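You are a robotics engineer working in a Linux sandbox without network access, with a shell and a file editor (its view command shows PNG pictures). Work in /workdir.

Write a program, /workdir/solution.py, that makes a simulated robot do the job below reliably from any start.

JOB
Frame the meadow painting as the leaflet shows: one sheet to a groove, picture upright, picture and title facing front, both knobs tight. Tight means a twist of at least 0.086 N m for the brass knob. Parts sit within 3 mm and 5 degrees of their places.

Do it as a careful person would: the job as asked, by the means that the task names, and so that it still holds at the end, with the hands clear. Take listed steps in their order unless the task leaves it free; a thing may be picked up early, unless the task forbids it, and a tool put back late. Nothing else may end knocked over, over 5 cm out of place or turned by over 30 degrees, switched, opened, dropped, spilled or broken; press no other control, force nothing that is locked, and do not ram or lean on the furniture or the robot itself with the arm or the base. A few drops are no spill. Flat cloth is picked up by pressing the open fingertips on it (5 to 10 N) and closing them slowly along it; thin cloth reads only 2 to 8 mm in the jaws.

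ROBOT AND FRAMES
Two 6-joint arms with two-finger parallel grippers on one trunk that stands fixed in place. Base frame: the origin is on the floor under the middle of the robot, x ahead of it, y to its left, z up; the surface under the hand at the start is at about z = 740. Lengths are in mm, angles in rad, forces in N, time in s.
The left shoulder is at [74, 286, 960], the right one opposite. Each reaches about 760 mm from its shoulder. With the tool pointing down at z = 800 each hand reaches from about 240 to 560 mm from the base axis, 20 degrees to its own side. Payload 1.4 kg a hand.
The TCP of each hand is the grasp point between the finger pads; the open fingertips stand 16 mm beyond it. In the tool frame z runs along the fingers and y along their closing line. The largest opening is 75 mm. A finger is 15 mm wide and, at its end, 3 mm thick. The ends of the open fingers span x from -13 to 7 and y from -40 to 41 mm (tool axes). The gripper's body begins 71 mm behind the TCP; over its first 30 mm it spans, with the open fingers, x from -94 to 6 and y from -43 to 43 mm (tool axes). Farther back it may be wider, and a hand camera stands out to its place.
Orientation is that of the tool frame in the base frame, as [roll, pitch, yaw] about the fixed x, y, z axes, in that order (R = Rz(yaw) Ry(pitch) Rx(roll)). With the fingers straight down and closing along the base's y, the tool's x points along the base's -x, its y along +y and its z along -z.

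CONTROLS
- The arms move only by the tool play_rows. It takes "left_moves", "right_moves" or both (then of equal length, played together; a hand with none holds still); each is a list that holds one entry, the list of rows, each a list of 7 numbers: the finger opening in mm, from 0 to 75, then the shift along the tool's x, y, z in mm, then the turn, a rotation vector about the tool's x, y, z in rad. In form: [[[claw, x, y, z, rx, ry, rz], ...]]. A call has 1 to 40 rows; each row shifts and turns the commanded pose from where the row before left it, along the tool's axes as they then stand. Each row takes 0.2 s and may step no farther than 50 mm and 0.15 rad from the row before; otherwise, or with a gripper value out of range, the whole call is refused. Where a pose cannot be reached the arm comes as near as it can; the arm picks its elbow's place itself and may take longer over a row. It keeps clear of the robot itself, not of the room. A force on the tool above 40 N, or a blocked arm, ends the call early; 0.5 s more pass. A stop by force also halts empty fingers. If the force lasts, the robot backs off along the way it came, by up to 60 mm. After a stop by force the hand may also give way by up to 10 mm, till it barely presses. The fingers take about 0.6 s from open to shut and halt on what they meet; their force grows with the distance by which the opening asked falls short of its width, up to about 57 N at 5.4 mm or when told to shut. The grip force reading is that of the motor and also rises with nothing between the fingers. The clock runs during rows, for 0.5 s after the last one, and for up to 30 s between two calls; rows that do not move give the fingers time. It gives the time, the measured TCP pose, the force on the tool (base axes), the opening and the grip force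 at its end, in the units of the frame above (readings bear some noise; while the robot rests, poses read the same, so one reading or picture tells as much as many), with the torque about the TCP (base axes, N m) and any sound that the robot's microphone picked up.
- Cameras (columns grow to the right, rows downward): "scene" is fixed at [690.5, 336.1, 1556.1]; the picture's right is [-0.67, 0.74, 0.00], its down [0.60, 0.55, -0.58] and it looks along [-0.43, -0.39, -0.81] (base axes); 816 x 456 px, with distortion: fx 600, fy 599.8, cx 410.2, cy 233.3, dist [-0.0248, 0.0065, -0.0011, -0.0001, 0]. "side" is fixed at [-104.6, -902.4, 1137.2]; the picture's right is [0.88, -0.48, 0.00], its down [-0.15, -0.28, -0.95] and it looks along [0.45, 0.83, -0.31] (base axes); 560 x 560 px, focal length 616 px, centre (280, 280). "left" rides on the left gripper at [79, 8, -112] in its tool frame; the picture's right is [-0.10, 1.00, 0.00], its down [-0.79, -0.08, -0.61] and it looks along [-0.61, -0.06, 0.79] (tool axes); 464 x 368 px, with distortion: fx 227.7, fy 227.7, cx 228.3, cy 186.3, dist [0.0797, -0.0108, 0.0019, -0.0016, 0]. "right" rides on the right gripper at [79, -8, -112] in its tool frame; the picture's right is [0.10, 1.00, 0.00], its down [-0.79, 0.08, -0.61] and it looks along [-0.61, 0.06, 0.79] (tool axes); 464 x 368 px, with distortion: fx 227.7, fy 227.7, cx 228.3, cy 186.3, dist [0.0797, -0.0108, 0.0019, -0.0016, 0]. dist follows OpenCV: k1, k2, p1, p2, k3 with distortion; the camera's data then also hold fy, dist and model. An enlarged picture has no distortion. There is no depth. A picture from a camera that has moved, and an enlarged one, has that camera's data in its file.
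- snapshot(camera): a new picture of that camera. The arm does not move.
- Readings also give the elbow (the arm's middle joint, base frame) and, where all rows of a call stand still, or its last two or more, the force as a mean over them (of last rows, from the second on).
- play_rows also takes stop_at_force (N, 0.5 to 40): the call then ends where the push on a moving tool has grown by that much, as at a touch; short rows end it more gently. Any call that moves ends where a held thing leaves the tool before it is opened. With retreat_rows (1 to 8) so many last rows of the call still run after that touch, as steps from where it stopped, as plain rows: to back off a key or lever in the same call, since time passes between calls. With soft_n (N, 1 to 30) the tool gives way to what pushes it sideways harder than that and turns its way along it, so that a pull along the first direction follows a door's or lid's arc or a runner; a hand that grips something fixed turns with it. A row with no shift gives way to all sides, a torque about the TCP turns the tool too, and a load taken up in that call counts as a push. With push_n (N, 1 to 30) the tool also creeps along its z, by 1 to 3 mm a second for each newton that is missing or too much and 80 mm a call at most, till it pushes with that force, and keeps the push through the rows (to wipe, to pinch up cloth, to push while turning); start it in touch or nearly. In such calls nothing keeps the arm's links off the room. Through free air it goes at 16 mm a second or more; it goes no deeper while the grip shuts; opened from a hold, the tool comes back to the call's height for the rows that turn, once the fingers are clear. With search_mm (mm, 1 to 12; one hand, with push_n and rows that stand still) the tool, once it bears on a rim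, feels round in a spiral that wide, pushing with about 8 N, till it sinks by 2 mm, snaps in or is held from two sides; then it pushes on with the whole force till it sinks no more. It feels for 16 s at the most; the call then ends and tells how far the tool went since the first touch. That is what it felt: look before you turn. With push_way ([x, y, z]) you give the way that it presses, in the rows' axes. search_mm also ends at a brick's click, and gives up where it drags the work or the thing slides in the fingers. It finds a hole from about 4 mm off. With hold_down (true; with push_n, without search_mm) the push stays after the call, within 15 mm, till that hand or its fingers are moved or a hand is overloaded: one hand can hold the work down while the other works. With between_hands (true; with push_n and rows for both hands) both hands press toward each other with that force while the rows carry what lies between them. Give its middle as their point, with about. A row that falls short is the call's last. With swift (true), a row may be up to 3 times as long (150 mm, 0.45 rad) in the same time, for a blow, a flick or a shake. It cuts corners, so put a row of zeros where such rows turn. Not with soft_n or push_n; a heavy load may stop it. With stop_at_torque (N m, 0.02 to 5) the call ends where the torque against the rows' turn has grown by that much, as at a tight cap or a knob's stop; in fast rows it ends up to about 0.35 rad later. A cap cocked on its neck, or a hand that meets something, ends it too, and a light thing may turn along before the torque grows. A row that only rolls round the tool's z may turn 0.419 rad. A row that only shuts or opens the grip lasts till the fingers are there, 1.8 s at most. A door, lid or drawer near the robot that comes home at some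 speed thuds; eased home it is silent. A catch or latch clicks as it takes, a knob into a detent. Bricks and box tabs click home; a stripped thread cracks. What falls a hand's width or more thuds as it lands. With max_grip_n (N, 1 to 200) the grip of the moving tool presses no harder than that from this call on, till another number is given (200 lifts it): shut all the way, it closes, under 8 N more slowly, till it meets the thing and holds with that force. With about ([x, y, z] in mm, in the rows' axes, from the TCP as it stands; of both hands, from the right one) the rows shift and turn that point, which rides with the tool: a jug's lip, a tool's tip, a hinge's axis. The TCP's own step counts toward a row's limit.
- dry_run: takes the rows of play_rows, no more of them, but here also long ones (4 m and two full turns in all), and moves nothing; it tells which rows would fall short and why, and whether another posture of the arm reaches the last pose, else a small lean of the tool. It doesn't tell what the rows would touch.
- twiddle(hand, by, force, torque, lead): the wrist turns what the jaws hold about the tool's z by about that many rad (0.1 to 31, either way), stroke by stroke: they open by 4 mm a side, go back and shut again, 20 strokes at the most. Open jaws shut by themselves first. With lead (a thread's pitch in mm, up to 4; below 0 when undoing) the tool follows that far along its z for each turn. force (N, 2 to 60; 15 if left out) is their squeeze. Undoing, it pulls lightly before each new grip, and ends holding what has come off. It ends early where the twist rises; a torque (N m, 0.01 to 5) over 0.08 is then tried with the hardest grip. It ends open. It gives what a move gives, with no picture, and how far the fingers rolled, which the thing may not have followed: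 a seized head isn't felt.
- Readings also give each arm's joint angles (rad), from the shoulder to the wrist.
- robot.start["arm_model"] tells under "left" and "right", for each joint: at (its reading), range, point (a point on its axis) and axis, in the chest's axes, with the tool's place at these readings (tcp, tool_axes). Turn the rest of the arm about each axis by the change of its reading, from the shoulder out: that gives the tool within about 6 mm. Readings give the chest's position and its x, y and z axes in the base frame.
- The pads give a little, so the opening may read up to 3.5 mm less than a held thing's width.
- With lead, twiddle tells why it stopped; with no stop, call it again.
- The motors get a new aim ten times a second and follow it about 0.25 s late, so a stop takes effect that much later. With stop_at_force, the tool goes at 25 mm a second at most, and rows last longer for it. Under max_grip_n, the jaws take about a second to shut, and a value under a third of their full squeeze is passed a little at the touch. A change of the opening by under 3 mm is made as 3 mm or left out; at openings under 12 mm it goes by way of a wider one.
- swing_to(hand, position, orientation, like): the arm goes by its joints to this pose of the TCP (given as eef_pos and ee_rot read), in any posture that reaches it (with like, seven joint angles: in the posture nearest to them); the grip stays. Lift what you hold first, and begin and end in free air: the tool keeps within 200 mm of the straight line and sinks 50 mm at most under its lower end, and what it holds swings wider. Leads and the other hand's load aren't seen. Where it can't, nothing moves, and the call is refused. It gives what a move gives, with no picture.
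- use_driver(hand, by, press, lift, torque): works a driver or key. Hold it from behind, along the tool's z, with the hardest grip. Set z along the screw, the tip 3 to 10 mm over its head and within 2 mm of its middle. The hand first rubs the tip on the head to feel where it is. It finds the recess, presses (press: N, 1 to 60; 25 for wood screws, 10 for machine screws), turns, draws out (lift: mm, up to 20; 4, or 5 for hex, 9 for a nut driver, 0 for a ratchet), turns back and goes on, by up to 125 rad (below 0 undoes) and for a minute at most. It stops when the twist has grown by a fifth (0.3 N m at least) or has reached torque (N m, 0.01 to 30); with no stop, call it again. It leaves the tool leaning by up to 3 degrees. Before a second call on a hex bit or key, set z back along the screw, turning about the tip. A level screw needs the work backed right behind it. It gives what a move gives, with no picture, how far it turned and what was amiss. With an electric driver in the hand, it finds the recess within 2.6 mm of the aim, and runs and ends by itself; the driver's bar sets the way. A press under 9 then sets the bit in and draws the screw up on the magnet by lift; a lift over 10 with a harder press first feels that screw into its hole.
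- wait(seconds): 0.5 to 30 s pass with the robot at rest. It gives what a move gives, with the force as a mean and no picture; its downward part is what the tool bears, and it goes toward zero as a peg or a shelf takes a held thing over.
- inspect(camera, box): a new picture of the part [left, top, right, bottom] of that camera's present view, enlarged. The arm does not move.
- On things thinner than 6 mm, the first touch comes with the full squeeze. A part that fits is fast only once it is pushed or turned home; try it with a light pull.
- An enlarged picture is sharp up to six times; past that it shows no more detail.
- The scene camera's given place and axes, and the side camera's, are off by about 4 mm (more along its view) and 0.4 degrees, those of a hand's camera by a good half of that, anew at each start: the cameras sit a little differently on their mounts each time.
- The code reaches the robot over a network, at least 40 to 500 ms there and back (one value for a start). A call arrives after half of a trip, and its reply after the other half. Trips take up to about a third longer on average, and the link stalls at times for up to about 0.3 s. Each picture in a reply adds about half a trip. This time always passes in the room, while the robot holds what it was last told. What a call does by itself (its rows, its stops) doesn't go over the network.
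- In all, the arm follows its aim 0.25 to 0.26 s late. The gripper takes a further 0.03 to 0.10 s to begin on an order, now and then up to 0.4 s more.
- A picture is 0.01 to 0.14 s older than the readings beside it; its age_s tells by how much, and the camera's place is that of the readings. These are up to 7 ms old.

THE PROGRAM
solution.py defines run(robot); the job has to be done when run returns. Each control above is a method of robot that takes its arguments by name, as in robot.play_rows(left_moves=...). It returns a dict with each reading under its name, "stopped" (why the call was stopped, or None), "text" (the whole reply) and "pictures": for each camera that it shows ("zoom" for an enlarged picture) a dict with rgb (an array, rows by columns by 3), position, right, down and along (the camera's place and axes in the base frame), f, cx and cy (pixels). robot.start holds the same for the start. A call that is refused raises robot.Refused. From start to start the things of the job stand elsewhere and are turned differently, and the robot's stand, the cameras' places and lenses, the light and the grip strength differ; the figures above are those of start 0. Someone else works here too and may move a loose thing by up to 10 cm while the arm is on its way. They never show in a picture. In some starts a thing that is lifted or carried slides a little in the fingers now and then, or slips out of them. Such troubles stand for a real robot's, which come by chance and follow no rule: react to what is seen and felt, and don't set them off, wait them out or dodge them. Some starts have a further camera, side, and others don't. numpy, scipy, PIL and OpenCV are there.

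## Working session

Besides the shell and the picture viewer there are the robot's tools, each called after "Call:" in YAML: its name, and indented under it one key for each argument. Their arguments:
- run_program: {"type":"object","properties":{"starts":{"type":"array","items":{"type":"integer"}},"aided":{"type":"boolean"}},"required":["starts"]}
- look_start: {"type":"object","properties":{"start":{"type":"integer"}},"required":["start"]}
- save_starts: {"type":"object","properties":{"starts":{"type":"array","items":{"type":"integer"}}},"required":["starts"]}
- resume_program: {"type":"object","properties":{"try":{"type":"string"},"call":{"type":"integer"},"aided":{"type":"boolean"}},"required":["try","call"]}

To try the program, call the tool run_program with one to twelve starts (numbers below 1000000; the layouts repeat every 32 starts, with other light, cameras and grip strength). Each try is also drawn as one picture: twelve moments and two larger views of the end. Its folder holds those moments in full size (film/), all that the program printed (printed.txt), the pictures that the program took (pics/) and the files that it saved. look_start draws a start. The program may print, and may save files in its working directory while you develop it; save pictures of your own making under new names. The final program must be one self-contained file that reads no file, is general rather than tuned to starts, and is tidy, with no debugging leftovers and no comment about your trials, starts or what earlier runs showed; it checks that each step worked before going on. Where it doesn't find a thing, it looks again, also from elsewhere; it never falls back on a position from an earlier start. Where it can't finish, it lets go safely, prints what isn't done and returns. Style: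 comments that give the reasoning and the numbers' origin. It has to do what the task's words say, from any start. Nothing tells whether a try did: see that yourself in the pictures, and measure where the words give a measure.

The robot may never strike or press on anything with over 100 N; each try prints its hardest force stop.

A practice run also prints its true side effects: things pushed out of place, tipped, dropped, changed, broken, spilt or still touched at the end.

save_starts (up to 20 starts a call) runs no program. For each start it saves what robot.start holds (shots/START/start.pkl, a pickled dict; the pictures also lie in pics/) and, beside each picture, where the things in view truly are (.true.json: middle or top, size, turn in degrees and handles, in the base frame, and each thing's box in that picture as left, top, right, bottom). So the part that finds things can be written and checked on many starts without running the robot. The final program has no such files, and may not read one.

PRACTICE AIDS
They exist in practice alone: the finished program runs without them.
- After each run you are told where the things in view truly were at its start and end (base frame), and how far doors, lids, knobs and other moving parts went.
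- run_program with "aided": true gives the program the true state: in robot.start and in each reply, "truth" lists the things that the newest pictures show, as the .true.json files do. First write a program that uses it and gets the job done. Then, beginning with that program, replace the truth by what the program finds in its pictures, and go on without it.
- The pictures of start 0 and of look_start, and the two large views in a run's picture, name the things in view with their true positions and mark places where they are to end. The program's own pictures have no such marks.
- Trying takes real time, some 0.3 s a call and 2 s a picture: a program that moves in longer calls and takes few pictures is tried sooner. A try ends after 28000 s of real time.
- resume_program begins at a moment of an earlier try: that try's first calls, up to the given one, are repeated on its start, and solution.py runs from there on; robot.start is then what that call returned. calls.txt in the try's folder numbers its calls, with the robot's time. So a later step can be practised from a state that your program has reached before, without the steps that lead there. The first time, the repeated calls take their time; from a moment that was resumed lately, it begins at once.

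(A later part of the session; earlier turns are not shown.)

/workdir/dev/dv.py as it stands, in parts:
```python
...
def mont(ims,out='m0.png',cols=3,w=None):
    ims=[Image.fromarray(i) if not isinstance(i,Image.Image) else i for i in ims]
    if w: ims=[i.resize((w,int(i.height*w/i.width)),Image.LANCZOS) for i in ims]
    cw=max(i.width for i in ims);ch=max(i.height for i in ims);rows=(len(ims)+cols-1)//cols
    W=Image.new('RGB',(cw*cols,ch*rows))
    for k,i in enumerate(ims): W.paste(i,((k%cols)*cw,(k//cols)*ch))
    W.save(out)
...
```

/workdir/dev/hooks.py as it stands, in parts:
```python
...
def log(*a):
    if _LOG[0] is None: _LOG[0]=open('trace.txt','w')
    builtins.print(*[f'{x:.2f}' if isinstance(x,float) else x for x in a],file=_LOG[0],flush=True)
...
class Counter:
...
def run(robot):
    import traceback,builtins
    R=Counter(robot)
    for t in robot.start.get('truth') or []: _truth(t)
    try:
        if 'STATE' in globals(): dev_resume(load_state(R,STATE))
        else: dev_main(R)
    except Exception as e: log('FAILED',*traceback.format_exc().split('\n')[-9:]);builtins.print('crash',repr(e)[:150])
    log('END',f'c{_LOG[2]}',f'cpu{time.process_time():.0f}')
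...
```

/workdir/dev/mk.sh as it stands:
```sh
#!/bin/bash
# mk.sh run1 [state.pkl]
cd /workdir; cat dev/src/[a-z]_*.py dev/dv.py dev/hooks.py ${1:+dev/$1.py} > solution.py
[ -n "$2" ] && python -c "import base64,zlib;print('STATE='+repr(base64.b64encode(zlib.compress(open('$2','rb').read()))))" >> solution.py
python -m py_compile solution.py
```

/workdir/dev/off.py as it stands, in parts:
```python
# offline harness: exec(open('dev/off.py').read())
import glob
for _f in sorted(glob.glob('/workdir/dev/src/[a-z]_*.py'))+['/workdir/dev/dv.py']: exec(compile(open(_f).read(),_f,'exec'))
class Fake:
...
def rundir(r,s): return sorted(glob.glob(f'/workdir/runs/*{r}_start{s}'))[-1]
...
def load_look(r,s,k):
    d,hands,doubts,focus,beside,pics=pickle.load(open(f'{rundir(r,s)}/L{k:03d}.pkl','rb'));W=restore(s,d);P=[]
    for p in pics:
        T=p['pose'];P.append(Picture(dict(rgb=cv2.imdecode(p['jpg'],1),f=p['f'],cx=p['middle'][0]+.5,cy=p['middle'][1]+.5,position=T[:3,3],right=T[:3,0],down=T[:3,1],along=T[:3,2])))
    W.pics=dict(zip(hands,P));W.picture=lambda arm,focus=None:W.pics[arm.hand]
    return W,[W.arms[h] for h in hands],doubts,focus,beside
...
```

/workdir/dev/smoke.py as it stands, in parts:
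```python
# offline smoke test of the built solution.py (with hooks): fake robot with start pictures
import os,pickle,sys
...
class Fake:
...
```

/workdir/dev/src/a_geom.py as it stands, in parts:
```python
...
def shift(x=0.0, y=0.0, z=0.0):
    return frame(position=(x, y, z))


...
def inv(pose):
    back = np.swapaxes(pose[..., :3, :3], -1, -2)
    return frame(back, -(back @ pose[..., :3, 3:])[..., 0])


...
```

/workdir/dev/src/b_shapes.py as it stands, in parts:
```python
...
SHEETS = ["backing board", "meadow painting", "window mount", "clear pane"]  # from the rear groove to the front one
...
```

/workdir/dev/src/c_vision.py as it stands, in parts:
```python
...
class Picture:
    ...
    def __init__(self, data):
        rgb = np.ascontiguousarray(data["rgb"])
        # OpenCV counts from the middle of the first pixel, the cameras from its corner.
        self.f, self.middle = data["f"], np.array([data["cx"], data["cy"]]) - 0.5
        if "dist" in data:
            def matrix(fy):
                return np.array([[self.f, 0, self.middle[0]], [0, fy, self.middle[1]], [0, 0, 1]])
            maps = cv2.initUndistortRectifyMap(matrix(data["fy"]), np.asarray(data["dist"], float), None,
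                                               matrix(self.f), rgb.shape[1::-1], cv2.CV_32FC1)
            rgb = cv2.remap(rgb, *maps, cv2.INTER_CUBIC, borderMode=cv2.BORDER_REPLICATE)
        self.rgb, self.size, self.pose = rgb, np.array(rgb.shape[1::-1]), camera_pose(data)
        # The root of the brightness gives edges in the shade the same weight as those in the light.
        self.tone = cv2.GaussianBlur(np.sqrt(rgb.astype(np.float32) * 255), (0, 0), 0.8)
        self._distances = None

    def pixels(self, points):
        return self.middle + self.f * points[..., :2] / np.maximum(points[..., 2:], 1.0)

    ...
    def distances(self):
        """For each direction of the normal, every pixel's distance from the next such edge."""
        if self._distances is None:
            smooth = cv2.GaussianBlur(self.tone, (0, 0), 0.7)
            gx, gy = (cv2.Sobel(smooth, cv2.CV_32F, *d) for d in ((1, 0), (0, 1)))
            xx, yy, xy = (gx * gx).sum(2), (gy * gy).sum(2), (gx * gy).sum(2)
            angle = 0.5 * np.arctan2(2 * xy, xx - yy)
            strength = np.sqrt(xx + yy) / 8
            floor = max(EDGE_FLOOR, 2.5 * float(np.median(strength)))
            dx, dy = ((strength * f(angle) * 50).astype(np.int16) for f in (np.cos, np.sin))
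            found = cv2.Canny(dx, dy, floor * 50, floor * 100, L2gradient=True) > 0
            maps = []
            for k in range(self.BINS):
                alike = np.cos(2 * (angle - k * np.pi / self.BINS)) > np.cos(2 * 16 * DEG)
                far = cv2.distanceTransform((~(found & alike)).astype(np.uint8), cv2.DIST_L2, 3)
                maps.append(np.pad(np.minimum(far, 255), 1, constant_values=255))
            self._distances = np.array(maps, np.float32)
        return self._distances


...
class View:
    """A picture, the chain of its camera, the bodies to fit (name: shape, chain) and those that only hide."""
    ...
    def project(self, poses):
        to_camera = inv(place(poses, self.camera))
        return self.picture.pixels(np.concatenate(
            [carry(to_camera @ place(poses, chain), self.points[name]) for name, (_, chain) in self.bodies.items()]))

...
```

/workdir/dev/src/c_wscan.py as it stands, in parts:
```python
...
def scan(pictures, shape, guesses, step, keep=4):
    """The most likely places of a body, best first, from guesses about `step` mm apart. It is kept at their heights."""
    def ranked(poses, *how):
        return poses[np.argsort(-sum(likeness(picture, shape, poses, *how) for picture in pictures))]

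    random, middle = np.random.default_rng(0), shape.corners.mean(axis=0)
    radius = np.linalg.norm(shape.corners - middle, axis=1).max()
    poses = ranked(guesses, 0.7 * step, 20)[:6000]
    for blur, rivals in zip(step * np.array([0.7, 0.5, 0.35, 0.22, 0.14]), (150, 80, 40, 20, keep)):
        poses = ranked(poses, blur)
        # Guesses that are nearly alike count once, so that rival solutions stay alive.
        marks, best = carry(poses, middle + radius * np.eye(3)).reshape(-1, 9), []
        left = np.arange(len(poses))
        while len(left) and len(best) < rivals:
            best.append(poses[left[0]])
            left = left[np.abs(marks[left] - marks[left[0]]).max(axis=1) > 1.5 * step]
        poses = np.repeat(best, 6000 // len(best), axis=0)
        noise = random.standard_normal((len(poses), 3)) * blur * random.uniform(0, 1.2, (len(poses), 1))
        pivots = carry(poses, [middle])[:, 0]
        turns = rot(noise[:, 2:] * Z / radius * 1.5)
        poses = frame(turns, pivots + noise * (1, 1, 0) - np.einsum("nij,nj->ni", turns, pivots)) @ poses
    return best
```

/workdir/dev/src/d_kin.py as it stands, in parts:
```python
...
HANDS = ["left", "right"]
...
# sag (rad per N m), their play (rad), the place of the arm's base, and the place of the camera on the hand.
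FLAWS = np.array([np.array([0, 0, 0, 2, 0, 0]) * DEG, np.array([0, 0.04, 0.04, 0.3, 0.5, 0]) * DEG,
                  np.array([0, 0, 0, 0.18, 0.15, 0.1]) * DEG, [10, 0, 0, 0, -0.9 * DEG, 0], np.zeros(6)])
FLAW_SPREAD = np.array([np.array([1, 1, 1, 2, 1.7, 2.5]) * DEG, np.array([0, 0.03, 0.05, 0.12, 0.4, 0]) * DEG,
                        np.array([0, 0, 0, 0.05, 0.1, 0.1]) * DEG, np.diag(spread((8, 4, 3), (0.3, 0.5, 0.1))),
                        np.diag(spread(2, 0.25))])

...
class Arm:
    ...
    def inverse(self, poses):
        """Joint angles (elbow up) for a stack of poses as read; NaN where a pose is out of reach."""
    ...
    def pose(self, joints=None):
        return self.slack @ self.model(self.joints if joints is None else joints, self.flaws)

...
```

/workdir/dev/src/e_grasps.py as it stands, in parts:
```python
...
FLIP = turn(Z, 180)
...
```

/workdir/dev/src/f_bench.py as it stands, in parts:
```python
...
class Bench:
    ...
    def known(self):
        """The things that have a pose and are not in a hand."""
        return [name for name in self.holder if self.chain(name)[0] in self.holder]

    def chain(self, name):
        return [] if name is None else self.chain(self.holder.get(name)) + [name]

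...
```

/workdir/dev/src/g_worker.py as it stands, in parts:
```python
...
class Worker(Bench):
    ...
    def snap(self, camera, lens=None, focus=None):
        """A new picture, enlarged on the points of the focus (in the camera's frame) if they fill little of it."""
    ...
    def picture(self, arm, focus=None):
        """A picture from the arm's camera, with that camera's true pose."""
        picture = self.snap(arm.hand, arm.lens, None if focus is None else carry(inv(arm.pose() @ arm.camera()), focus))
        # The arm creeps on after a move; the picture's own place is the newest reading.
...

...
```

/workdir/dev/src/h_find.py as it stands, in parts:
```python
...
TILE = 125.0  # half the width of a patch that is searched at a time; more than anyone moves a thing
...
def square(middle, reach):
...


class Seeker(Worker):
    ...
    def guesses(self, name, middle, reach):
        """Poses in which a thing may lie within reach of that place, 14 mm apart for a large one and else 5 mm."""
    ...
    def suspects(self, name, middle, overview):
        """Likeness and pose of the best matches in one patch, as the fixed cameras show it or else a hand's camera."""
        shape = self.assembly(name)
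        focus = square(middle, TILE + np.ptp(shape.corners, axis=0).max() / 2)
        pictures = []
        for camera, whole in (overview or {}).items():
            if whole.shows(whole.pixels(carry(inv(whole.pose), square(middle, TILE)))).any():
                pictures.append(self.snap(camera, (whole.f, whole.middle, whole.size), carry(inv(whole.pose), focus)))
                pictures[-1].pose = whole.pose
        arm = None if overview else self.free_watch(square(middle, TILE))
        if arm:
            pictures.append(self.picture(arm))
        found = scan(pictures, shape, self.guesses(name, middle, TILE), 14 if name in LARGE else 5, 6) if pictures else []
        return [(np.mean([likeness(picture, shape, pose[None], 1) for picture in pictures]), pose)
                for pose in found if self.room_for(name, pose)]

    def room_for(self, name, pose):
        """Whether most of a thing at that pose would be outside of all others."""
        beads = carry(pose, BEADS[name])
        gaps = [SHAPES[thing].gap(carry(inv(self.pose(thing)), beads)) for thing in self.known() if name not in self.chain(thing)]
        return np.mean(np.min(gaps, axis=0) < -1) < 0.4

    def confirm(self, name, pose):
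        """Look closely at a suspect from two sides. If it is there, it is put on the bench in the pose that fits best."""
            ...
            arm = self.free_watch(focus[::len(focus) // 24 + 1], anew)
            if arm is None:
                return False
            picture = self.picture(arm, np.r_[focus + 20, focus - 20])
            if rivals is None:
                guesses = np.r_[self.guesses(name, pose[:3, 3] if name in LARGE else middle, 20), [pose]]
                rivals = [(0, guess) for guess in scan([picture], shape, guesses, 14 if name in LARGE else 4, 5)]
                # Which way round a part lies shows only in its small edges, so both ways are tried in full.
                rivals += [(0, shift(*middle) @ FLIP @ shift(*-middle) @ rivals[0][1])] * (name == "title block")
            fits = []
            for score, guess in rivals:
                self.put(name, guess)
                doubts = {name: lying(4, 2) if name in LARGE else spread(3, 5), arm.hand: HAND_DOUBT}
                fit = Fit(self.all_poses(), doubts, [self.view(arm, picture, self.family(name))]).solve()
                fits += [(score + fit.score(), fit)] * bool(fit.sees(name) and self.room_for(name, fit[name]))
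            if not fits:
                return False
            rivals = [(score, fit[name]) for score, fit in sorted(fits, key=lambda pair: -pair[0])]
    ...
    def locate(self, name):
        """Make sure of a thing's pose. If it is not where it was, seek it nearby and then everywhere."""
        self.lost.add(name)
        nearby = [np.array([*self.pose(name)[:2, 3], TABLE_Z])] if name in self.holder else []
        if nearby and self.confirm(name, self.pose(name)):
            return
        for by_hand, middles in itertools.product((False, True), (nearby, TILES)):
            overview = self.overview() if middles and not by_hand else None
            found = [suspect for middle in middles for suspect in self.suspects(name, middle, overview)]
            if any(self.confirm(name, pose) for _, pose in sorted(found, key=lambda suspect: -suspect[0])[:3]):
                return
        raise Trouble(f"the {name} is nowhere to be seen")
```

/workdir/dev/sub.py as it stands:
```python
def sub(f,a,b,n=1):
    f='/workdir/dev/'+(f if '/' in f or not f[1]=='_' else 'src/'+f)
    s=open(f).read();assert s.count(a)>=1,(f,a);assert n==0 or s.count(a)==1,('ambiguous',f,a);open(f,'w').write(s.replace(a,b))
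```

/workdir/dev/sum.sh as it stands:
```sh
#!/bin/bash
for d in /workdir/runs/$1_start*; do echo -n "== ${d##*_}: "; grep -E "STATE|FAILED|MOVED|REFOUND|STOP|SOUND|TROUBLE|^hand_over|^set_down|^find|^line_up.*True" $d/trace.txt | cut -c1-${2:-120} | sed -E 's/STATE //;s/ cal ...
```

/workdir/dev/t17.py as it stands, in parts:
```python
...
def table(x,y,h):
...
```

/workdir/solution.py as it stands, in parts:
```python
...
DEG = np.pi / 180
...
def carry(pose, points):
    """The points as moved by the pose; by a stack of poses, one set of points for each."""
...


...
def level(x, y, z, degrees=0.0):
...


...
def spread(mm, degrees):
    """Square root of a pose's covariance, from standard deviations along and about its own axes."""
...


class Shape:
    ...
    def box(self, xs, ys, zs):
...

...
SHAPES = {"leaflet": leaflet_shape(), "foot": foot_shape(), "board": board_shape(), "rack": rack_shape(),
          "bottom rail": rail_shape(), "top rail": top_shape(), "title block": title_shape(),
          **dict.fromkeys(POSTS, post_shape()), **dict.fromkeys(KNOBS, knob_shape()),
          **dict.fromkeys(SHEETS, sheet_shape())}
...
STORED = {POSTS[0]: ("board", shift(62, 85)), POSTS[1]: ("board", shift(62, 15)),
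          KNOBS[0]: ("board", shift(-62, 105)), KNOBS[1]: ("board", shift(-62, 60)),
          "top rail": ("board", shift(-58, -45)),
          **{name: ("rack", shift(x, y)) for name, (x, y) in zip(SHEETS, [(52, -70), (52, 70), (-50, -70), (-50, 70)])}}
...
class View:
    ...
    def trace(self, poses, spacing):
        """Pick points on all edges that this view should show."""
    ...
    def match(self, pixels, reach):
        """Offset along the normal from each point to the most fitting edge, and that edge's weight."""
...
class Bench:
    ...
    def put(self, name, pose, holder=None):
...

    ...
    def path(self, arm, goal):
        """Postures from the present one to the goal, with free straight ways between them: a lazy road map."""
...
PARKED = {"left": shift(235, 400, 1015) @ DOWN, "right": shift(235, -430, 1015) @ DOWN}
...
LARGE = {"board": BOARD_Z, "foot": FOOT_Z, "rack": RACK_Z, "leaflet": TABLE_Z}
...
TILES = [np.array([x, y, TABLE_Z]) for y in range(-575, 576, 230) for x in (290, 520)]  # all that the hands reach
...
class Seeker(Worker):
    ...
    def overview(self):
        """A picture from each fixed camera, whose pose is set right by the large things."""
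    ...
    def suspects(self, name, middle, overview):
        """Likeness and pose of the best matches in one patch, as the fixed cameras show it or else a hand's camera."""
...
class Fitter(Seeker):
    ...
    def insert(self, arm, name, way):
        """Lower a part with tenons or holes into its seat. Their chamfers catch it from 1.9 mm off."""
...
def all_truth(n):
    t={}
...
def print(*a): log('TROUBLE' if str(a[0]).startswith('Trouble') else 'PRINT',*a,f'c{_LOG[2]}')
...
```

```bash
cd /workdir
python - <<'E'
import sys;sys.path.insert(0,'dev')
from sub import sub
sub('d_kin.py','''FLAWS = np.array([np.array([0, 0, 0, 2, 0, 0]) * DEG, np.array([0, 0.04, 0.04, 0.3, 0.5, 0]) * DEG,
                  np.array([0, 0, 0, 0.18, 0.15, 0.1]) * DEG, [10, 0, 0, 0, -0.9 * DEG, 0], np.zeros(6)])
FLAW_SPREAD = np.array([np.array([1, 1, 1, 2, 1.7, 2.5]) * DEG,''','''FLAWS = np.array([np.zeros(6), np.array([0, 0.04, 0.04, 0.3, 0.5, 0]) * DEG,
                  np.array([0, 0, 0, 0.18, 0.15, 0.1]) * DEG, [0, 0, 0, 0, -0.9 * DEG, 0], np.zeros(6)])
FLAW_SPREAD = np.array([np.array([1, 1, 1, 2.3, 2.3, 2.5]) * DEG,''')
sub('d_kin.py','np.diag(spread(2, 0.25))])','np.diag(spread((2, 2, 3.5), 0.25))])')
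E
cat > dev/tiles.py <<'E'
exec(open('dev/off.py').read())
import re
def pic(f):
    d=json.load(open(f[:-3]+'json'));d['rgb']=np.array(Image.open(f).convert('RGB'));return d
def tile_world(n):
    D=rundir('026',n);R=Fake(n%32);R.start=dict(R.start);files=sorted(glob.glob(D+'/pics/*.png'))
    R.start['pictures']={**{k:v for k,v in R.start['pictures'].items() if k in HANDS},**{c:pic(f'{D}/pics/000_{c}.png') for c in('scene','side') if os.path.exists(f'{D}/pics/000_{c}.png')}}
    W=Fitter(R);R.W=W
    for name,(b,p) in STORED.items(): W.put(name,p,b)
    for l in open(D+'/trace.txt'):
        m=re.match(r'  confirm (\w+) True \[(.*?)\] ->',l)
        if m: v=[float(x) for x in m[2].split()];W.put(m[1],level(*v[:3],v[5]));W.lost.discard(m[1])
    for a in W.arms.values(): a.joints=a.goal=a.inverse(PARKED[a.hand])[0];a.aim=PARKED[a.hand]
    last={c:[f for f in files if f.endswith(c+'.png')][-1] for c in W.fixed}
    zooms=[pic(f) for f in files if f>max(last.values()) and f.endswith('zoom.png')]
    R.snapshot=lambda camera:{'pictures':{camera:pic(last[camera])}}
    def inspect(camera,box):
        P=R.start['pictures'][camera];mine=[z for z in zooms if np.allclose(z['position'],P['position'],atol=.2)]
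        c=(np.array(box[:2])+box[2:])/2;want=(c-(P['cx'],P['cy']))/P['f']
        return {'pictures':{'zoom':min(mine,key=lambda z:np.linalg.norm((np.array(z['rgb'].shape[1::-1])/2-(z['cx'],z['cy']))/z['f']-want))}}
    R.inspect=inspect
    T={t['name']:t for t in all_truth(n%32)}
    txt=open(D+'/printed.txt').read()
    return W,T
TRUE={2:((592,-189),(309,-135),(491,-113)),3:((584,-392),(305,-262),(512,-26)),4:((582,-221),(549,79),(459,77)),12:((439,-501),(239,-191),(379,-122)),13:((529,-451),(294,-136),(447,-16)),15:((337,-230),(282,-53),(445,-140)),16:((367,-324),(528,-265),(545,-140)),51:((318,-300),(328,-65),(444,-118))}
def true_xy(W,n,name): return np.array(TRUE[n][name=='title block'])+W.pose('foot')[:2,3]-TRUE[n][2]
def centre(name,p): c=SHAPES[name].corners;return carry(p.astype(float),[(c.min(0)+c.max(0))/2])[0]
E
cat > dev/t26.py <<'E'
exec(open('dev/tiles.py').read())
for n in map(int,sys.argv[1:]):
    W,T=tile_world(n);ov=W.overview()
    for name in('bottom rail','title block'):
        t=time.time();f=[s for m in TILES for s in W.suspects(name,m,ov)];f.sort(key=lambda s:-s[0]);xy=true_xy(W,n,name)
        rank=[k for k,(l,p) in enumerate(f) if np.linalg.norm(centre(name,p)[:2]-xy)<15]
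        print(n,W.fixed,name,f'{time.time()-t:.0f}s','rank',rank[:2],f'{f[rank[0]][0]:.2f}' if rank else '',*[f"{l:.2f}@{centre(name,p)[0]:.0f},{centre(name,p)[1]:.0f}" for l,p in f[:5]],flush=True)
E
(python dev/t26.py 2 3 4 12 > /tmp/a.txt 2>&1 &  python dev/t26.py 13 15 16 51 > /tmp/b.txt 2>&1; wait); cat /tmp/a.txt /tmp/b.txt
```

```text
2 ['scene', 'side'] bottom rail 55s rank [0, 1] 0.69 0.69@614,-193 0.67@615,-193 0.59@620,-192 0.58@610,-194 0.58@619,-193
2 ['scene', 'side'] title block 31s rank [4, 17] 0.62 0.73@480,99 0.73@482,91 0.66@478,108 0.64@483,84 0.62@333,-138
3 ['scene', 'side'] bottom rail 59s rank [28, 29] 0.47 0.55@416,222 0.55@418,185 0.54@418,183 0.54@417,215 0.54@416,239
3 ['scene', 'side'] title block 31s rank [0, 1] 0.75 0.75@314,-263 0.68@313,-255 0.63@314,-263 0.63@314,-260 0.60@307,-264
4 ['scene', 'side'] bottom rail 65s rank [0, 1] 0.71 0.71@599,-212 0.68@599,-212 0.66@599,-212 0.63@599,-212 0.60@607,-206
4 ['scene', 'side'] title block 37s rank [0, 7] 0.78 0.78@563,88 0.67@378,279 0.66@365,289 0.66@376,289 0.65@367,277
12 ['scene', 'side'] bottom rail 72s rank [0, 1] 0.84 0.84@444,-503 0.82@444,-502 0.70@444,-495 0.68@444,-495 0.61@450,-505
12 ['scene', 'side'] title block 33s rank [1] 0.64 0.65@433,-517 0.64@244,-191 0.63@433,-510 0.63@432,-497 0.63@430,-488
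13 ['scene', 'side'] bottom rail 55s rank [0, 1] 0.68 0.68@534,-448 0.68@534,-449 0.67@534,-448 0.66@534,-448 0.54@531,-455
13 ['scene', 'side'] title block 29s rank [0, 1] 0.76 0.76@298,-133 0.58@306,-134 0.58@291,-132 0.56@298,-135 0.55@419,-43
15 ['scene', 'side'] bottom rail 56s rank [0, 1] 0.62 0.62@346,-233 0.61@348,-235 0.60@348,-236 0.60@347,-233 0.59@176,443
15 ['scene', 'side'] title block 29s rank [0, 12] 0.75 0.75@294,-55 0.71@421,52 0.70@423,40 0.70@421,50 0.69@423,40
16 ['scene', 'side'] bottom rail 65s rank [0, 1] 0.85 0.85@376,-324 0.83@376,-325 0.72@374,-333 0.71@374,-334 0.69@378,-316
16 ['scene', 'side'] title block 39s rank [0, 1] 0.74 0.74@537,-266 0.67@537,-266 0.62@538,-258 0.62@545,-267 0.59@545,-267
51 ['scene', 'side'] bottom rail 69s rank [0, 1] 0.74 0.74@311,-302 0.72@311,-302 0.62@307,-292 0.61@319,-299 0.59@304,-304
51 ['scene', 'side'] title block 36s rank [0, 15] 0.83 0.83@323,-66 0.76@399,232 0.75@400,239 0.75@400,243 0.75@299,-294
```

```bash
cd /workdir; python - <<'E'
import sys;sys.path.insert(0,'dev')
from sub import sub
sub('c_vision.py','''        self._distances = None

''','''        self.explained = np.zeros(rgb.shape[:2], np.uint8)  # where edges do not count in a search
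        self._distances = None

''')
sub('c_vision.py','''L2gradient=True) > 0
''','''L2gradient=True) > 255 * self.explained
''')
sub('h_find.py','''        found = scan(pictures, shape, self.guesses(name, middle, TILE), 14 if name in LARGE else 5, 6) if pictures else []
''','''        for picture in pictures:
            self.explain(picture)
        found = scan(pictures, shape, self.guesses(name, middle, TILE), 14 if name in LARGE else 5, 6) if pictures else []
''')
sub('h_find.py','''    def room_for(self''','''    def explain(self, picture):
        """Strike out the edges of the things that are not sought, and all that is printed on them."""
        names = [name for name in self.known() if not self.lost & set(self.chain(name))]
        view = View(picture, [picture.pose], {name: (SHAPES[name], self.chain(name)) for name in names})
        if names:
            view.trace(self.poses, 2)
            picture.explained[tuple(view.project(self.poses).round().astype(int).T[::-1])] = 1
        for name in {*SHEETS, "leaflet"} & {*names}:
            corners = carry(inv(picture.pose) @ self.pose(name), SHAPES[name].corners)
            if corners[:, 2].min() > 30:
                cv2.fillConvexPoly(picture.explained, cv2.convexHull(picture.pixels(corners).astype(np.int32)), 1)
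        picture.explained = cv2.dilate(picture.explained, np.ones((5, 5)))

    def room_for(self''')
sub('c_wscan.py','''    poses = ranked(guesses, 0.7 * step, 20)[:6000]
''','''    # Three points, then eight, do to drop the many guesses that lie on the bare table.
    poses = ranked(ranked(guesses, 1.5 * step, 4)[:len(guesses) // 6 + 6000], 0.7 * step, 20)[:6000]
''')
E
(python dev/t26.py 2 3 4 12 > /tmp/a.txt 2>&1 &  python dev/t26.py 13 15 16 51 > /tmp/b.txt 2>&1; wait); cat /tmp/a.txt /tmp/b.txt
```

```text
2 ['scene', 'side'] bottom rail 62s rank [0, 1] 0.60 0.60@613,-195 0.60@613,-195 0.54@608,-195 0.54@610,-194 0.51@612,-186
2 ['scene', 'side'] title block 34s rank [0, 11] 0.62 0.62@333,-138 0.61@602,-191 0.60@604,-211 0.60@603,-198 0.59@605,-213
3 ['scene', 'side'] bottom rail 53s rank [0, 1] 0.45 0.45@595,-391 0.44@596,-391 0.41@260,-110 0.41@260,-116 0.40@224,-202
3 ['scene', 'side'] title block 34s rank [0, 1] 0.75 0.75@314,-263 0.68@313,-255 0.63@314,-263 0.63@314,-260 0.60@307,-264
4 ['scene', 'side'] bottom rail 56s rank [0, 1] 0.63 0.63@599,-212 0.60@599,-212 0.58@599,-212 0.56@599,-212 0.48@607,-206
4 ['scene', 'side'] title block 31s rank [0, 1] 0.78 0.78@563,88 0.64@561,80 0.64@565,95 0.54@608,-217 0.54@597,-228
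12 ['scene', 'side'] bottom rail 58s rank [0, 1] 0.73 0.73@444,-503 0.71@444,-502 0.60@444,-495 0.59@444,-495 0.56@445,-510
12 ['scene', 'side'] title block 33s rank [0, 5] 0.63 0.63@245,-191 0.57@430,-490 0.57@431,-513 0.56@430,-504 0.55@431,-521
13 ['scene', 'side'] bottom rail 64s rank [0, 1] 0.68 0.68@534,-448 0.68@534,-448 0.66@534,-448 0.65@534,-448 0.56@531,-455
13 ['scene', 'side'] title block 35s rank [0, 1] 0.76 0.76@298,-133 0.58@291,-132 0.57@306,-134 0.56@299,-135 0.53@297,-140
15 ['scene', 'side'] bottom rail 53s rank [1, 3] 0.59 0.59@176,443 0.59@349,-236 0.58@177,457 0.58@346,-232 0.58@348,-235
15 ['scene', 'side'] title block 32s rank [0, 1] 0.75 0.75@294,-55 0.61@292,-62 0.60@163,472 0.60@163,463 0.60@287,-53
16 ['scene', 'side'] bottom rail 55s rank [0, 1] 0.85 0.85@376,-324 0.83@376,-325 0.73@374,-333 0.71@374,-334 0.69@378,-317
16 ['scene', 'side'] title block 32s rank [0, 1] 0.70 0.70@538,-266 0.68@536,-266 0.58@369,-306 0.58@383,-310 0.58@365,-319
51 ['scene', 'side'] bottom rail 57s rank [0, 1] 0.73 0.73@310,-302 0.72@310,-302 0.62@307,-292 0.62@307,-292 0.60@303,-304
51 ['scene', 'side'] title block 32s rank [0, 6] 0.83 0.83@323,-66 0.74@316,-288 0.74@298,-294 0.73@308,-290 0.72@291,-296
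```

```bash
cd /workdir; cat > /tmp/v.py <<'E'
exec(open('dev/tiles.py').read())
ims=[]
for n in(3,15):
    W,T=tile_world(n);ov=W.overview()
    for m in (TILES[3],TILES[4],TILES[8]):
        for c,whole in ov.items():
            p=W.snap(c,(whole.f,whole.middle,whole.size),carry(inv(whole.pose),square(m,175)));p.pose=whole.pose;W.explain(p)
            im=p.rgb.copy();im[p.explained>0]=im[p.explained>0]//2+np.uint8([0,0,100]);im[p.distances().min(0)[1:-1,1:-1]==0]=(255,0,0);ims.append(cv2.resize(im,(int(im.shape[1]*300/im.shape[0]),300),interpolation=cv2.INTER_AREA))
mont([np.hstack(ims[k:k+2]) for k in range(0,12,2)],cols=2)
E
python /tmp/v.py
```

```text
(no output)
```

View /workdir/m0.png

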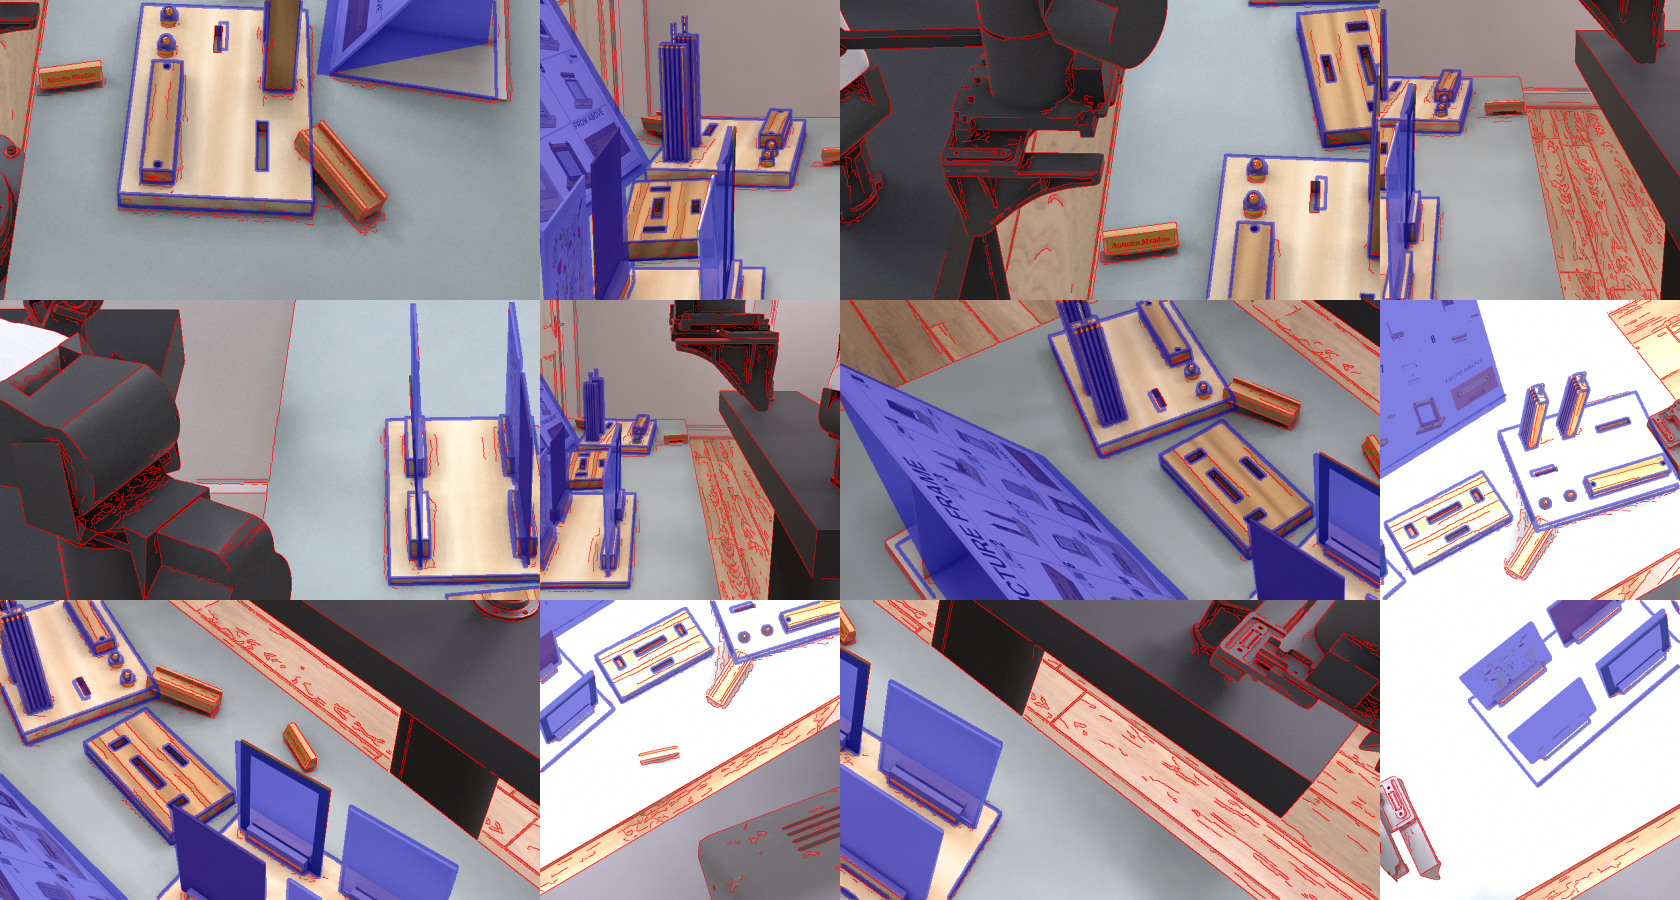

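```bash
cd /workdir; python - <<'E'
import sys;sys.path.insert(0,'dev')
from sub import sub
sub('c_wscan.py','''    # Three points, then eight, do to drop the many guesses that lie on the bare table.
    poses = ranked(ranked(guesses, 1.5 * step, 4)[:len(guesses) // 6 + 6000], 0.7 * step, 20)[:6000]
''','''    poses = guesses[np.any([busy(picture) for picture in pictures], axis=0)]
    if not len(poses):
        return []
    poses = ranked(poses, 0.7 * step, 20)[:6000]
''')
sub('c_wscan.py','''    random, middle = np.random.default_rng(0), shape.corners.mean(axis=0)
''','''    def busy(picture):
        """Most guesses lie on the bare table, with no edge anywhere near their middles."""
        seen = carry(inv(picture.pose), guesses[:, :3, :3] @ middle + guesses[:, :3, 3])
        u, v = np.clip(picture.pixels(seen) + 1.5, 0, picture.size + 1).astype(int).T
        return picture.distances().min(axis=0)[v, u] < np.minimum((2 + radius / 5) * picture.f / seen[:, 2], 250)

    random, middle = np.random.default_rng(0), shape.corners.mean(axis=0)
''')
sub('h_find.py','''            found = [suspect for middle in middles for suspect in self.suspects(name, middle, overview)]
            if any(self.confirm(name, pose) for _, pose in sorted(found, key=lambda suspect: -suspect[0])[:3]):
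                return
''','''            found = [suspect for middle in middles for suspect in self.suspects(name, middle, overview)]
            poses = [pose for _, pose in sorted(found, key=lambda suspect: -suspect[0])]
            places = [carry(pose, SHAPES[name].corners).mean(axis=0) for pose in poses]
            poses = [pose for k, pose in enumerate(poses) if not k or cdist(places[k:k + 1], places[:k]).min() > 30]
            if any(self.confirm(name, pose) for pose in poses[:4]):
                return
''')
sub('h_find.py','''                rivals += [(0, shift(*middle) @ FLIP @ shift(*-middle) @ rivals[0][1])] * (name == "title block")
''','''                rivals += [(0, shift(*middle) @ FLIP @ shift(*-middle) @ guess) for _, guess in rivals[:name == "title block"]]
''')
E
(python dev/t26.py 2 3 4 12 > /tmp/a.txt 2>&1 &  python dev/t26.py 13 15 16 51 > /tmp/b.txt 2>&1; wait); cat /tmp/a.txt /tmp/b.txt | cut -c1-90; python dev/t19.py 2>&1 | tail -5
```

```text
2 ['scene', 'side'] bottom rail 48s rank [0, 1] 0.60 0.60@613,-195 0.60@613,-195 0.54@608,
2 ['scene', 'side'] title block 26s rank [0, 11] 0.62 0.62@333,-138 0.61@602,-191 0.60@604
3 ['scene', 'side'] bottom rail 40s rank [0, 1] 0.45 0.45@595,-391 0.44@596,-391 0.41@260,
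3 ['scene', 'side'] title block 24s rank [0, 1] 0.75 0.75@314,-263 0.68@313,-255 0.63@314,
4 ['scene', 'side'] bottom rail 47s rank [0, 1] 0.63 0.63@599,-212 0.60@599,-212 0.58@599,
4 ['scene', 'side'] title block 28s rank [0, 1] 0.78 0.78@563,88 0.64@561,80 0.64@565,95 0
12 ['scene', 'side'] bottom rail 42s rank [0, 1] 0.73 0.73@444,-503 0.71@444,-502 0.60@444
12 ['scene', 'side'] title block 23s rank [0, 5] 0.63 0.63@245,-191 0.57@430,-490 0.57@431
13 ['scene', 'side'] bottom rail 47s rank [0, 1] 0.68 0.68@534,-448 0.68@534,-448 0.66@534
13 ['scene', 'side'] title block 25s rank [0, 1] 0.76 0.76@298,-133 0.58@291,-132 0.57@306
15 ['scene', 'side'] bottom rail 37s rank [1, 3] 0.59 0.59@176,443 0.59@349,-236 0.58@177,
15 ['scene', 'side'] title block 22s rank [0, 1] 0.75 0.75@294,-55 0.61@292,-62 0.60@163,4
16 ['scene', 'side'] bottom rail 51s rank [0, 1] 0.85 0.85@376,-324 0.83@376,-325 0.73@374
16 ['scene', 'side'] title block 30s rank [0, 1] 0.70 0.70@538,-266 0.68@536,-266 0.58@369
51 ['scene', 'side'] bottom rail 41s rank [0, 1] 0.73 0.73@310,-302 0.72@310,-302 0.62@307
51 ['scene', 'side'] title block 23s rank [0, 6] 0.83 0.83@323,-66 0.74@316,-288 0.74@298,
```

```bash
cd /workdir; python -m cProfile -s tottime dev/t26.py 13 2>&1 | head -24 | cut -c1-150
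```

```text
13 ['scene', 'side'] bottom rail 19s rank [0, 1] 0.68 0.68@534,-448 0.68@534,-448 0.66@534,-448 0.65@534,-448 0.56@531,-455
13 ['scene', 'side'] title block 11s rank [0, 1] 0.76 0.76@298,-133 0.58@291,-132 0.57@306,-134 0.56@299,-135 0.53@297,-140
         2485258 function calls (2450104 primitive calls) in 31.731 seconds

   Ordered by: internal time

   ncalls  tottime  percall  cumtime  percall filename:lineno(function)
 5160/568   14.426    0.003   19.740    0.035 c_wscan.py:42(likeness)
   106702    3.508    0.000    3.508    0.000 {method 'reduce' of 'numpy.ufunc' objects}
     4884    1.295    0.000    1.295    0.000 {method 'argmax' of 'numpy.ndarray' objects}
       48    1.193    0.025    4.774    0.099 c_wscan.py:66(busy)
      600    1.173    0.002    1.173    0.002 {distanceTransform}
     9722    1.037    0.000    2.045    0.000 a_geom.py:187(hides)
    20097    1.035    0.000    1.079    0.000 a_geom.py:63(carry)
     4987    0.932    0.000    0.932    0.000 {built-in method numpy.ascontiguousarray}
       24    0.876    0.037   27.513    1.146 c_wscan.py:61(scan)
      144    0.498    0.003   20.320    0.141 c_wscan.py:63(ranked)
    36580    0.491    0.000    0.491    0.000 {method 'astype' of 'numpy.ndarray' objects}
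    12676    0.484    0.000    0.484    0.000 _methods.py:98(_clip)
     4930    0.445    0.000    3.024    0.001 c_vision.py:47(distances)
     1882    0.358    0.000    0.358    0.000 c_vision.py:33(pixels)
    14628    0.357    0.000    0.996    0.000 c_wscan.py:54(<genexpr>)
      230    0.272    0.001    0.272    0.001 {method 'decode' of 'ImagingDecoder' objects}
    37089    0.229    0.000    0.237    0.000 {built-in method numpy.array}
```

```bash
cd /workdir; echo 'export OPENBLAS_NUM_THREADS=1 OMP_NUM_THREADS=1' > dev/env; python - <<'E'
s=open('dev/off.py').read()
s=s.replace("import glob\n","import glob,os\nos.environ['OPENBLAS_NUM_THREADS']=os.environ['OMP_NUM_THREADS']='1'\n",1)
open('dev/off.py','w').write(s)
s=open('dev/hooks.py').read()
s=s.replace("    R=Counter(robot)\n","    R=Counter(robot);log('env',os.environ.get('OPENBLAS_NUM_THREADS'),os.environ.get('OMP_NUM_THREADS'),cv2.getNumThreads())\n")
open('dev/hooks.py','w').write(s)
E
dev/mk.sh; . dev/env; python dev/smoke.py 3 40 "Worker.survey=lambda s:None" | tail -5 | cut -c1-300
```

```text
park left c37
park right c37
FAILED                  ~^^^^^^^^   File "/workdir/dev/smoke.py", line 19, in inspect     def inspect(s,camera,box): return {**s.rep(),'pictures':{'zoom':s.start['pictures'][camera]}}                                          ~~~~~^^   File "/workdir/dev/smoke.py", line 11, in rep     if s.n>int(sys.
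END c41 cpu21
```

Call:
run_program:
  starts: [1,3,13,15]
  aided: true

```text
start 1: the program ran to its end; ended at 317 s after 147 calls; force stops 0; side effects: frame upright0 is still touched; picture: runs/027_start1/film.png
truly, at the start (base frame, mm): frame foot middle [458.0, -36.0, 751.0], turned -96.0 degrees; frame upright middle [498.0, -205.0, 845.0], turned -90.0 degrees; frame upright middle [498.0, -275.0, 845.0], turned -90.0 degrees; bottom rail middle [282.0, -385.0, 755.0], turned 98.0 degrees; top rail middle [378.0, -338.0, 771.0], turned -90.0 degrees; title block middle [287.0, -208.0, 752.0], turned -102.0 degrees; clear pane middle [381.0, 292.0, 823.0], turned -83.0 degrees; window mount middle [395.0, 152.0, 823.0], turned -83.0 degrees; meadow painting middle [482.0, 305.0, 823.0], turned -83.0 degrees; backing board middle [500.0, 166.0, 823.0], turned -83.0 degrees; brass knob middle [374.0, -188.0, 772.0], turned -90.0 degrees; brass knob middle [374.0, -233.0, 772.0], turned -90.0 degrees; sheet rack middle [438.0, 228.0, 755.0], turned -83.0 degrees; frame parts board middle [436.0, -293.0, 750.0], turned -90.0 degrees; frame leaflet middle [691.0, -11.0, 873.0], turned -90.0 degrees
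truly, at the end (base frame, mm): frame foot middle [434.0, -39.0, 751.0], turned -92.0 degrees; frame upright middle [496.0, -205.0, 871.0], turned -90.0 degrees; frame upright middle [498.0, -275.0, 845.0], turned -90.0 degrees; bottom rail middle [282.0, -385.0, 755.0], turned 98.0 degrees; top rail middle [378.0, -338.0, 771.0], turned -90.0 degrees; title block middle [287.0, -208.0, 752.0], turned -102.0 degrees; clear pane middle [381.0, 292.0, 823.0], turned -83.0 degrees; window mount middle [395.0, 152.0, 823.0], turned -83.0 degrees; meadow painting middle [482.0, 305.0, 823.0], turned -83.0 degrees; backing board middle [500.0, 166.0, 823.0], turned -83.0 degrees; brass knob middle [374.0, -188.0, 772.0], turned -90.0 degrees; brass knob middle [374.0, -233.0, 772.0], turned -90.0 degrees; frame parts board middle [436.0, -293.0, 750.0], turned -90.0 degrees; frame leaflet middle [691.0, -11.0, 873.0], turned -90.0 degrees; sheet rack middle [438.0, 228.0, 755.0], turned -83.0 degrees
crash TypeError("can't multiply sequence by non-int of type 'numpy.bool'")

start 3: the program ran to its end; ended at 309 s after 160 calls; force stops 0; side effects: frame upright0 is still touched; picture: runs/027_start3/film.png
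truly, at the start (base frame, mm): frame foot middle [512.0, -26.0, 751.0], turned -82.0 degrees; frame upright middle [534.0, -208.0, 845.0], turned -93.0 degrees; frame upright middle [530.0, -278.0, 845.0], turned -93.0 degrees; bottom rail middle [584.0, -392.0, 760.0], turned -55.0 degrees; top rail middle [407.0, -335.0, 771.0], turned -93.0 degrees; title block middle [305.0, -262.0, 752.0], turned 10.0 degrees; clear pane middle [419.0, 316.0, 823.0], turned -88.0 degrees; window mount middle [421.0, 176.0, 823.0], turned -88.0 degrees; meadow painting middle [522.0, 320.0, 823.0], turned -88.0 degrees; backing board middle [527.0, 180.0, 823.0], turned -88.0 degrees; brass knob middle [411.0, -185.0, 772.0], turned -93.0 degrees; brass knob middle [409.0, -230.0, 772.0], turned -93.0 degrees; sheet rack middle [471.0, 248.0, 755.0], turned -88.0 degrees; frame parts board middle [468.0, -293.0, 750.0], turned -93.0 degrees
truly, at the end (base frame, mm): frame foot middle [429.0, -9.0, 751.0], turned -91.0 degrees; frame upright middle [530.0, -209.0, 870.0], turned -93.0 degrees; frame upright middle [530.0, -278.0, 845.0], turned -93.0 degrees; bottom rail middle [584.0, -392.0, 760.0], turned -55.0 degrees; top rail middle [407.0, -335.0, 771.0], turned -93.0 degrees; title block middle [305.0, -262.0, 752.0], turned 10.0 degrees; clear pane middle [419.0, 316.0, 823.0], turned -88.0 degrees; window mount middle [421.0, 176.0, 823.0], turned -88.0 degrees; meadow painting middle [522.0, 320.0, 823.0], turned -88.0 degrees; backing board middle [527.0, 180.0, 823.0], turned -88.0 degrees; brass knob middle [411.0, -185.0, 772.0], turned -93.0 degrees; brass knob middle [409.0, -230.0, 772.0], turned -93.0 degrees; frame parts board middle [468.0, -293.0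, 750.0], turned -93.0 degrees; frame leaflet middle [724.0, -60.0, 873.0], turned -101.0 degrees; sheet rack middle [471.0, 248.0, 755.0], turned -88.0 degrees; barrel tray middle [695.0, -335.0, 565.0], turned -90.0 degrees
crash TypeError("can't multiply sequence by non-int of type 'numpy.bool'")

start 13: the program ran to its end; ended at 290 s after 148 calls; force stops 0; side effects: frame upright0 is still touched; picture: runs/027_start13/film.png
truly, at the start (base frame, mm): frame foot middle [447.0, -16.0, 751.0], turned -81.0 degrees; frame upright middle [467.0, -234.0, 845.0], turned -88.0 degrees; frame upright middle [469.0, -304.0, 845.0], turned -88.0 degrees; bottom rail middle [529.0, -451.0, 754.0], turned -114.0 degrees; top rail middle [351.0, -371.0, 771.0], turned -88.0 degrees; title block middle [294.0, -136.0, 752.0], turned 170.0 degrees; clear pane middle [390.0, 327.0, 823.0], turned -96.0 degrees; window mount middle [372.0, 188.0, 823.0], turned -96.0 degrees; meadow painting middle [492.0, 316.0, 823.0], turned -96.0 degrees; backing board middle [477.0, 177.0, 823.0], turned -96.0 degrees; brass knob middle [342.0, -221.0, 772.0], turned -88.0 degrees; brass knob middle [344.0, -266.0, 772.0], turned -88.0 degrees; sheet rack middle [431.0, 252.0, 755.0], turned -96.0 degrees; frame parts board middle [407.0, -324.0, 750.0], turned -88.0 degrees; frame leaflet middle [675.0, -40.0, 873.0], turned -88.0 degrees
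truly, at the end (base frame, mm): frame foot middle [432.0, -19.0, 751.0], turned -90.0 degrees; frame upright middle [467.0, -234.0, 872.0], turned -88.0 degrees; frame upright middle [469.0, -304.0, 845.0], turned -88.0 degrees; bottom rail middle [529.0, -451.0, 754.0], turned -114.0 degrees; top rail middle [351.0, -371.0, 771.0], turned -88.0 degrees; title block middle [294.0, -136.0, 752.0], turned 170.0 degrees; clear pane middle [390.0, 327.0, 823.0], turned -96.0 degrees; window mount middle [372.0, 188.0, 823.0], turned -96.0 degrees; meadow painting middle [492.0, 316.0, 823.0], turned -96.0 degrees; backing board middle [477.0, 177.0, 823.0], turned -96.0 degrees; brass knob middle [342.0, -221.0, 772.0], turned -88.0 degrees; brass knob middle [344.0, -266.0, 772.0], turned -88.0 degrees; frame parts board middle [407.0, -324.0, 750.0], turned -88.0 degrees; frame leaflet middle [675.0, -40.0, 873.0], turned -88.0 degrees; sheet rack middle [431.0, 252.0, 755.0], turned -96.0 degrees; red barrel middle [645.0, -361.0, 572.0], turned -90.0 degrees
crash TypeError("can't multiply sequence by non-int of type 'numpy.bool'")

start 15: the program ran to its end; ended at 281 s after 126 calls; force stops 0; side effects: frame upright0 is still touched; picture: runs/027_start15/film.png
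truly, at the start (base frame, mm): frame foot middle [445.0, -140.0, 751.0], turned -90.0 degrees; frame upright middle [505.0, -336.0, 845.0], turned -102.0 degrees; frame upright middle [490.0, -404.0, 845.0], turned -102.0 degrees; bottom rail middle [337.0, -230.0, 759.0], turned 117.0 degrees; top rail middle [359.0, -441.0, 771.0], turned -102.0 degrees; title block middle [282.0, -53.0, 752.0], turned 73.0 degrees; clear pane middle [378.0, 185.0, 823.0], turned -78.0 degrees; window mount middle [404.0, 48.0, 823.0], turned -78.0 degrees; meadow painting middle [478.0, 207.0, 823.0], turned -78.0 degrees; backing board middle [508.0, 70.0, 823.0], turned -78.0 degrees; brass knob middle [387.0, -293.0, 772.0], turned -102.0 degrees; brass knob middle [377.0, -337.0, 772.0], turned -102.0 degrees; sheet rack middle [441.0, 127.0, 755.0], turned -78.0 degrees; frame parts board middle [426.0, -409.0, 750.0], turned -102.0 degrees; frame leaflet middle [690.0, -144.0, 873.0], turned -85.0 degrees
truly, at the end (base frame, mm): frame foot middle [445.0, -140.0, 751.0], turned -90.0 degrees; frame upright middle [502.0, -335.0, 871.0], turned -102.0 degrees; frame upright middle [490.0, -404.0, 845.0], turned -102.0 degrees; bottom rail middle [337.0, -230.0, 759.0], turned 117.0 degrees; top rail middle [359.0, -441.0, 771.0], turned -102.0 degrees; title block middle [282.0, -53.0, 752.0], turned 73.0 degrees; clear pane middle [378.0, 185.0, 823.0], turned -78.0 degrees; window mount middle [404.0, 48.0, 823.0], turned -78.0 degrees; meadow painting middle [478.0, 207.0, 823.0], turned -78.0 degrees; backing board middle [508.0, 70.0, 823.0], turned -78.0 degrees; brass knob middle [387.0, -293.0, 772.0], turned -102.0 degrees; brass knob middle [377.0, -337.0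, 772.0], turned -102.0 degrees; frame parts board middle [426.0, -409.0, 750.0], turned -102.0 degrees; frame leaflet middle [690.0, -144.0, 873.0], turned -85.0 degrees; sheet rack middle [441.0, 127.0, 755.0], turned -78.0 degrees
crash TypeError("can't multiply sequence by non-int of type 'numpy.bool'")
```

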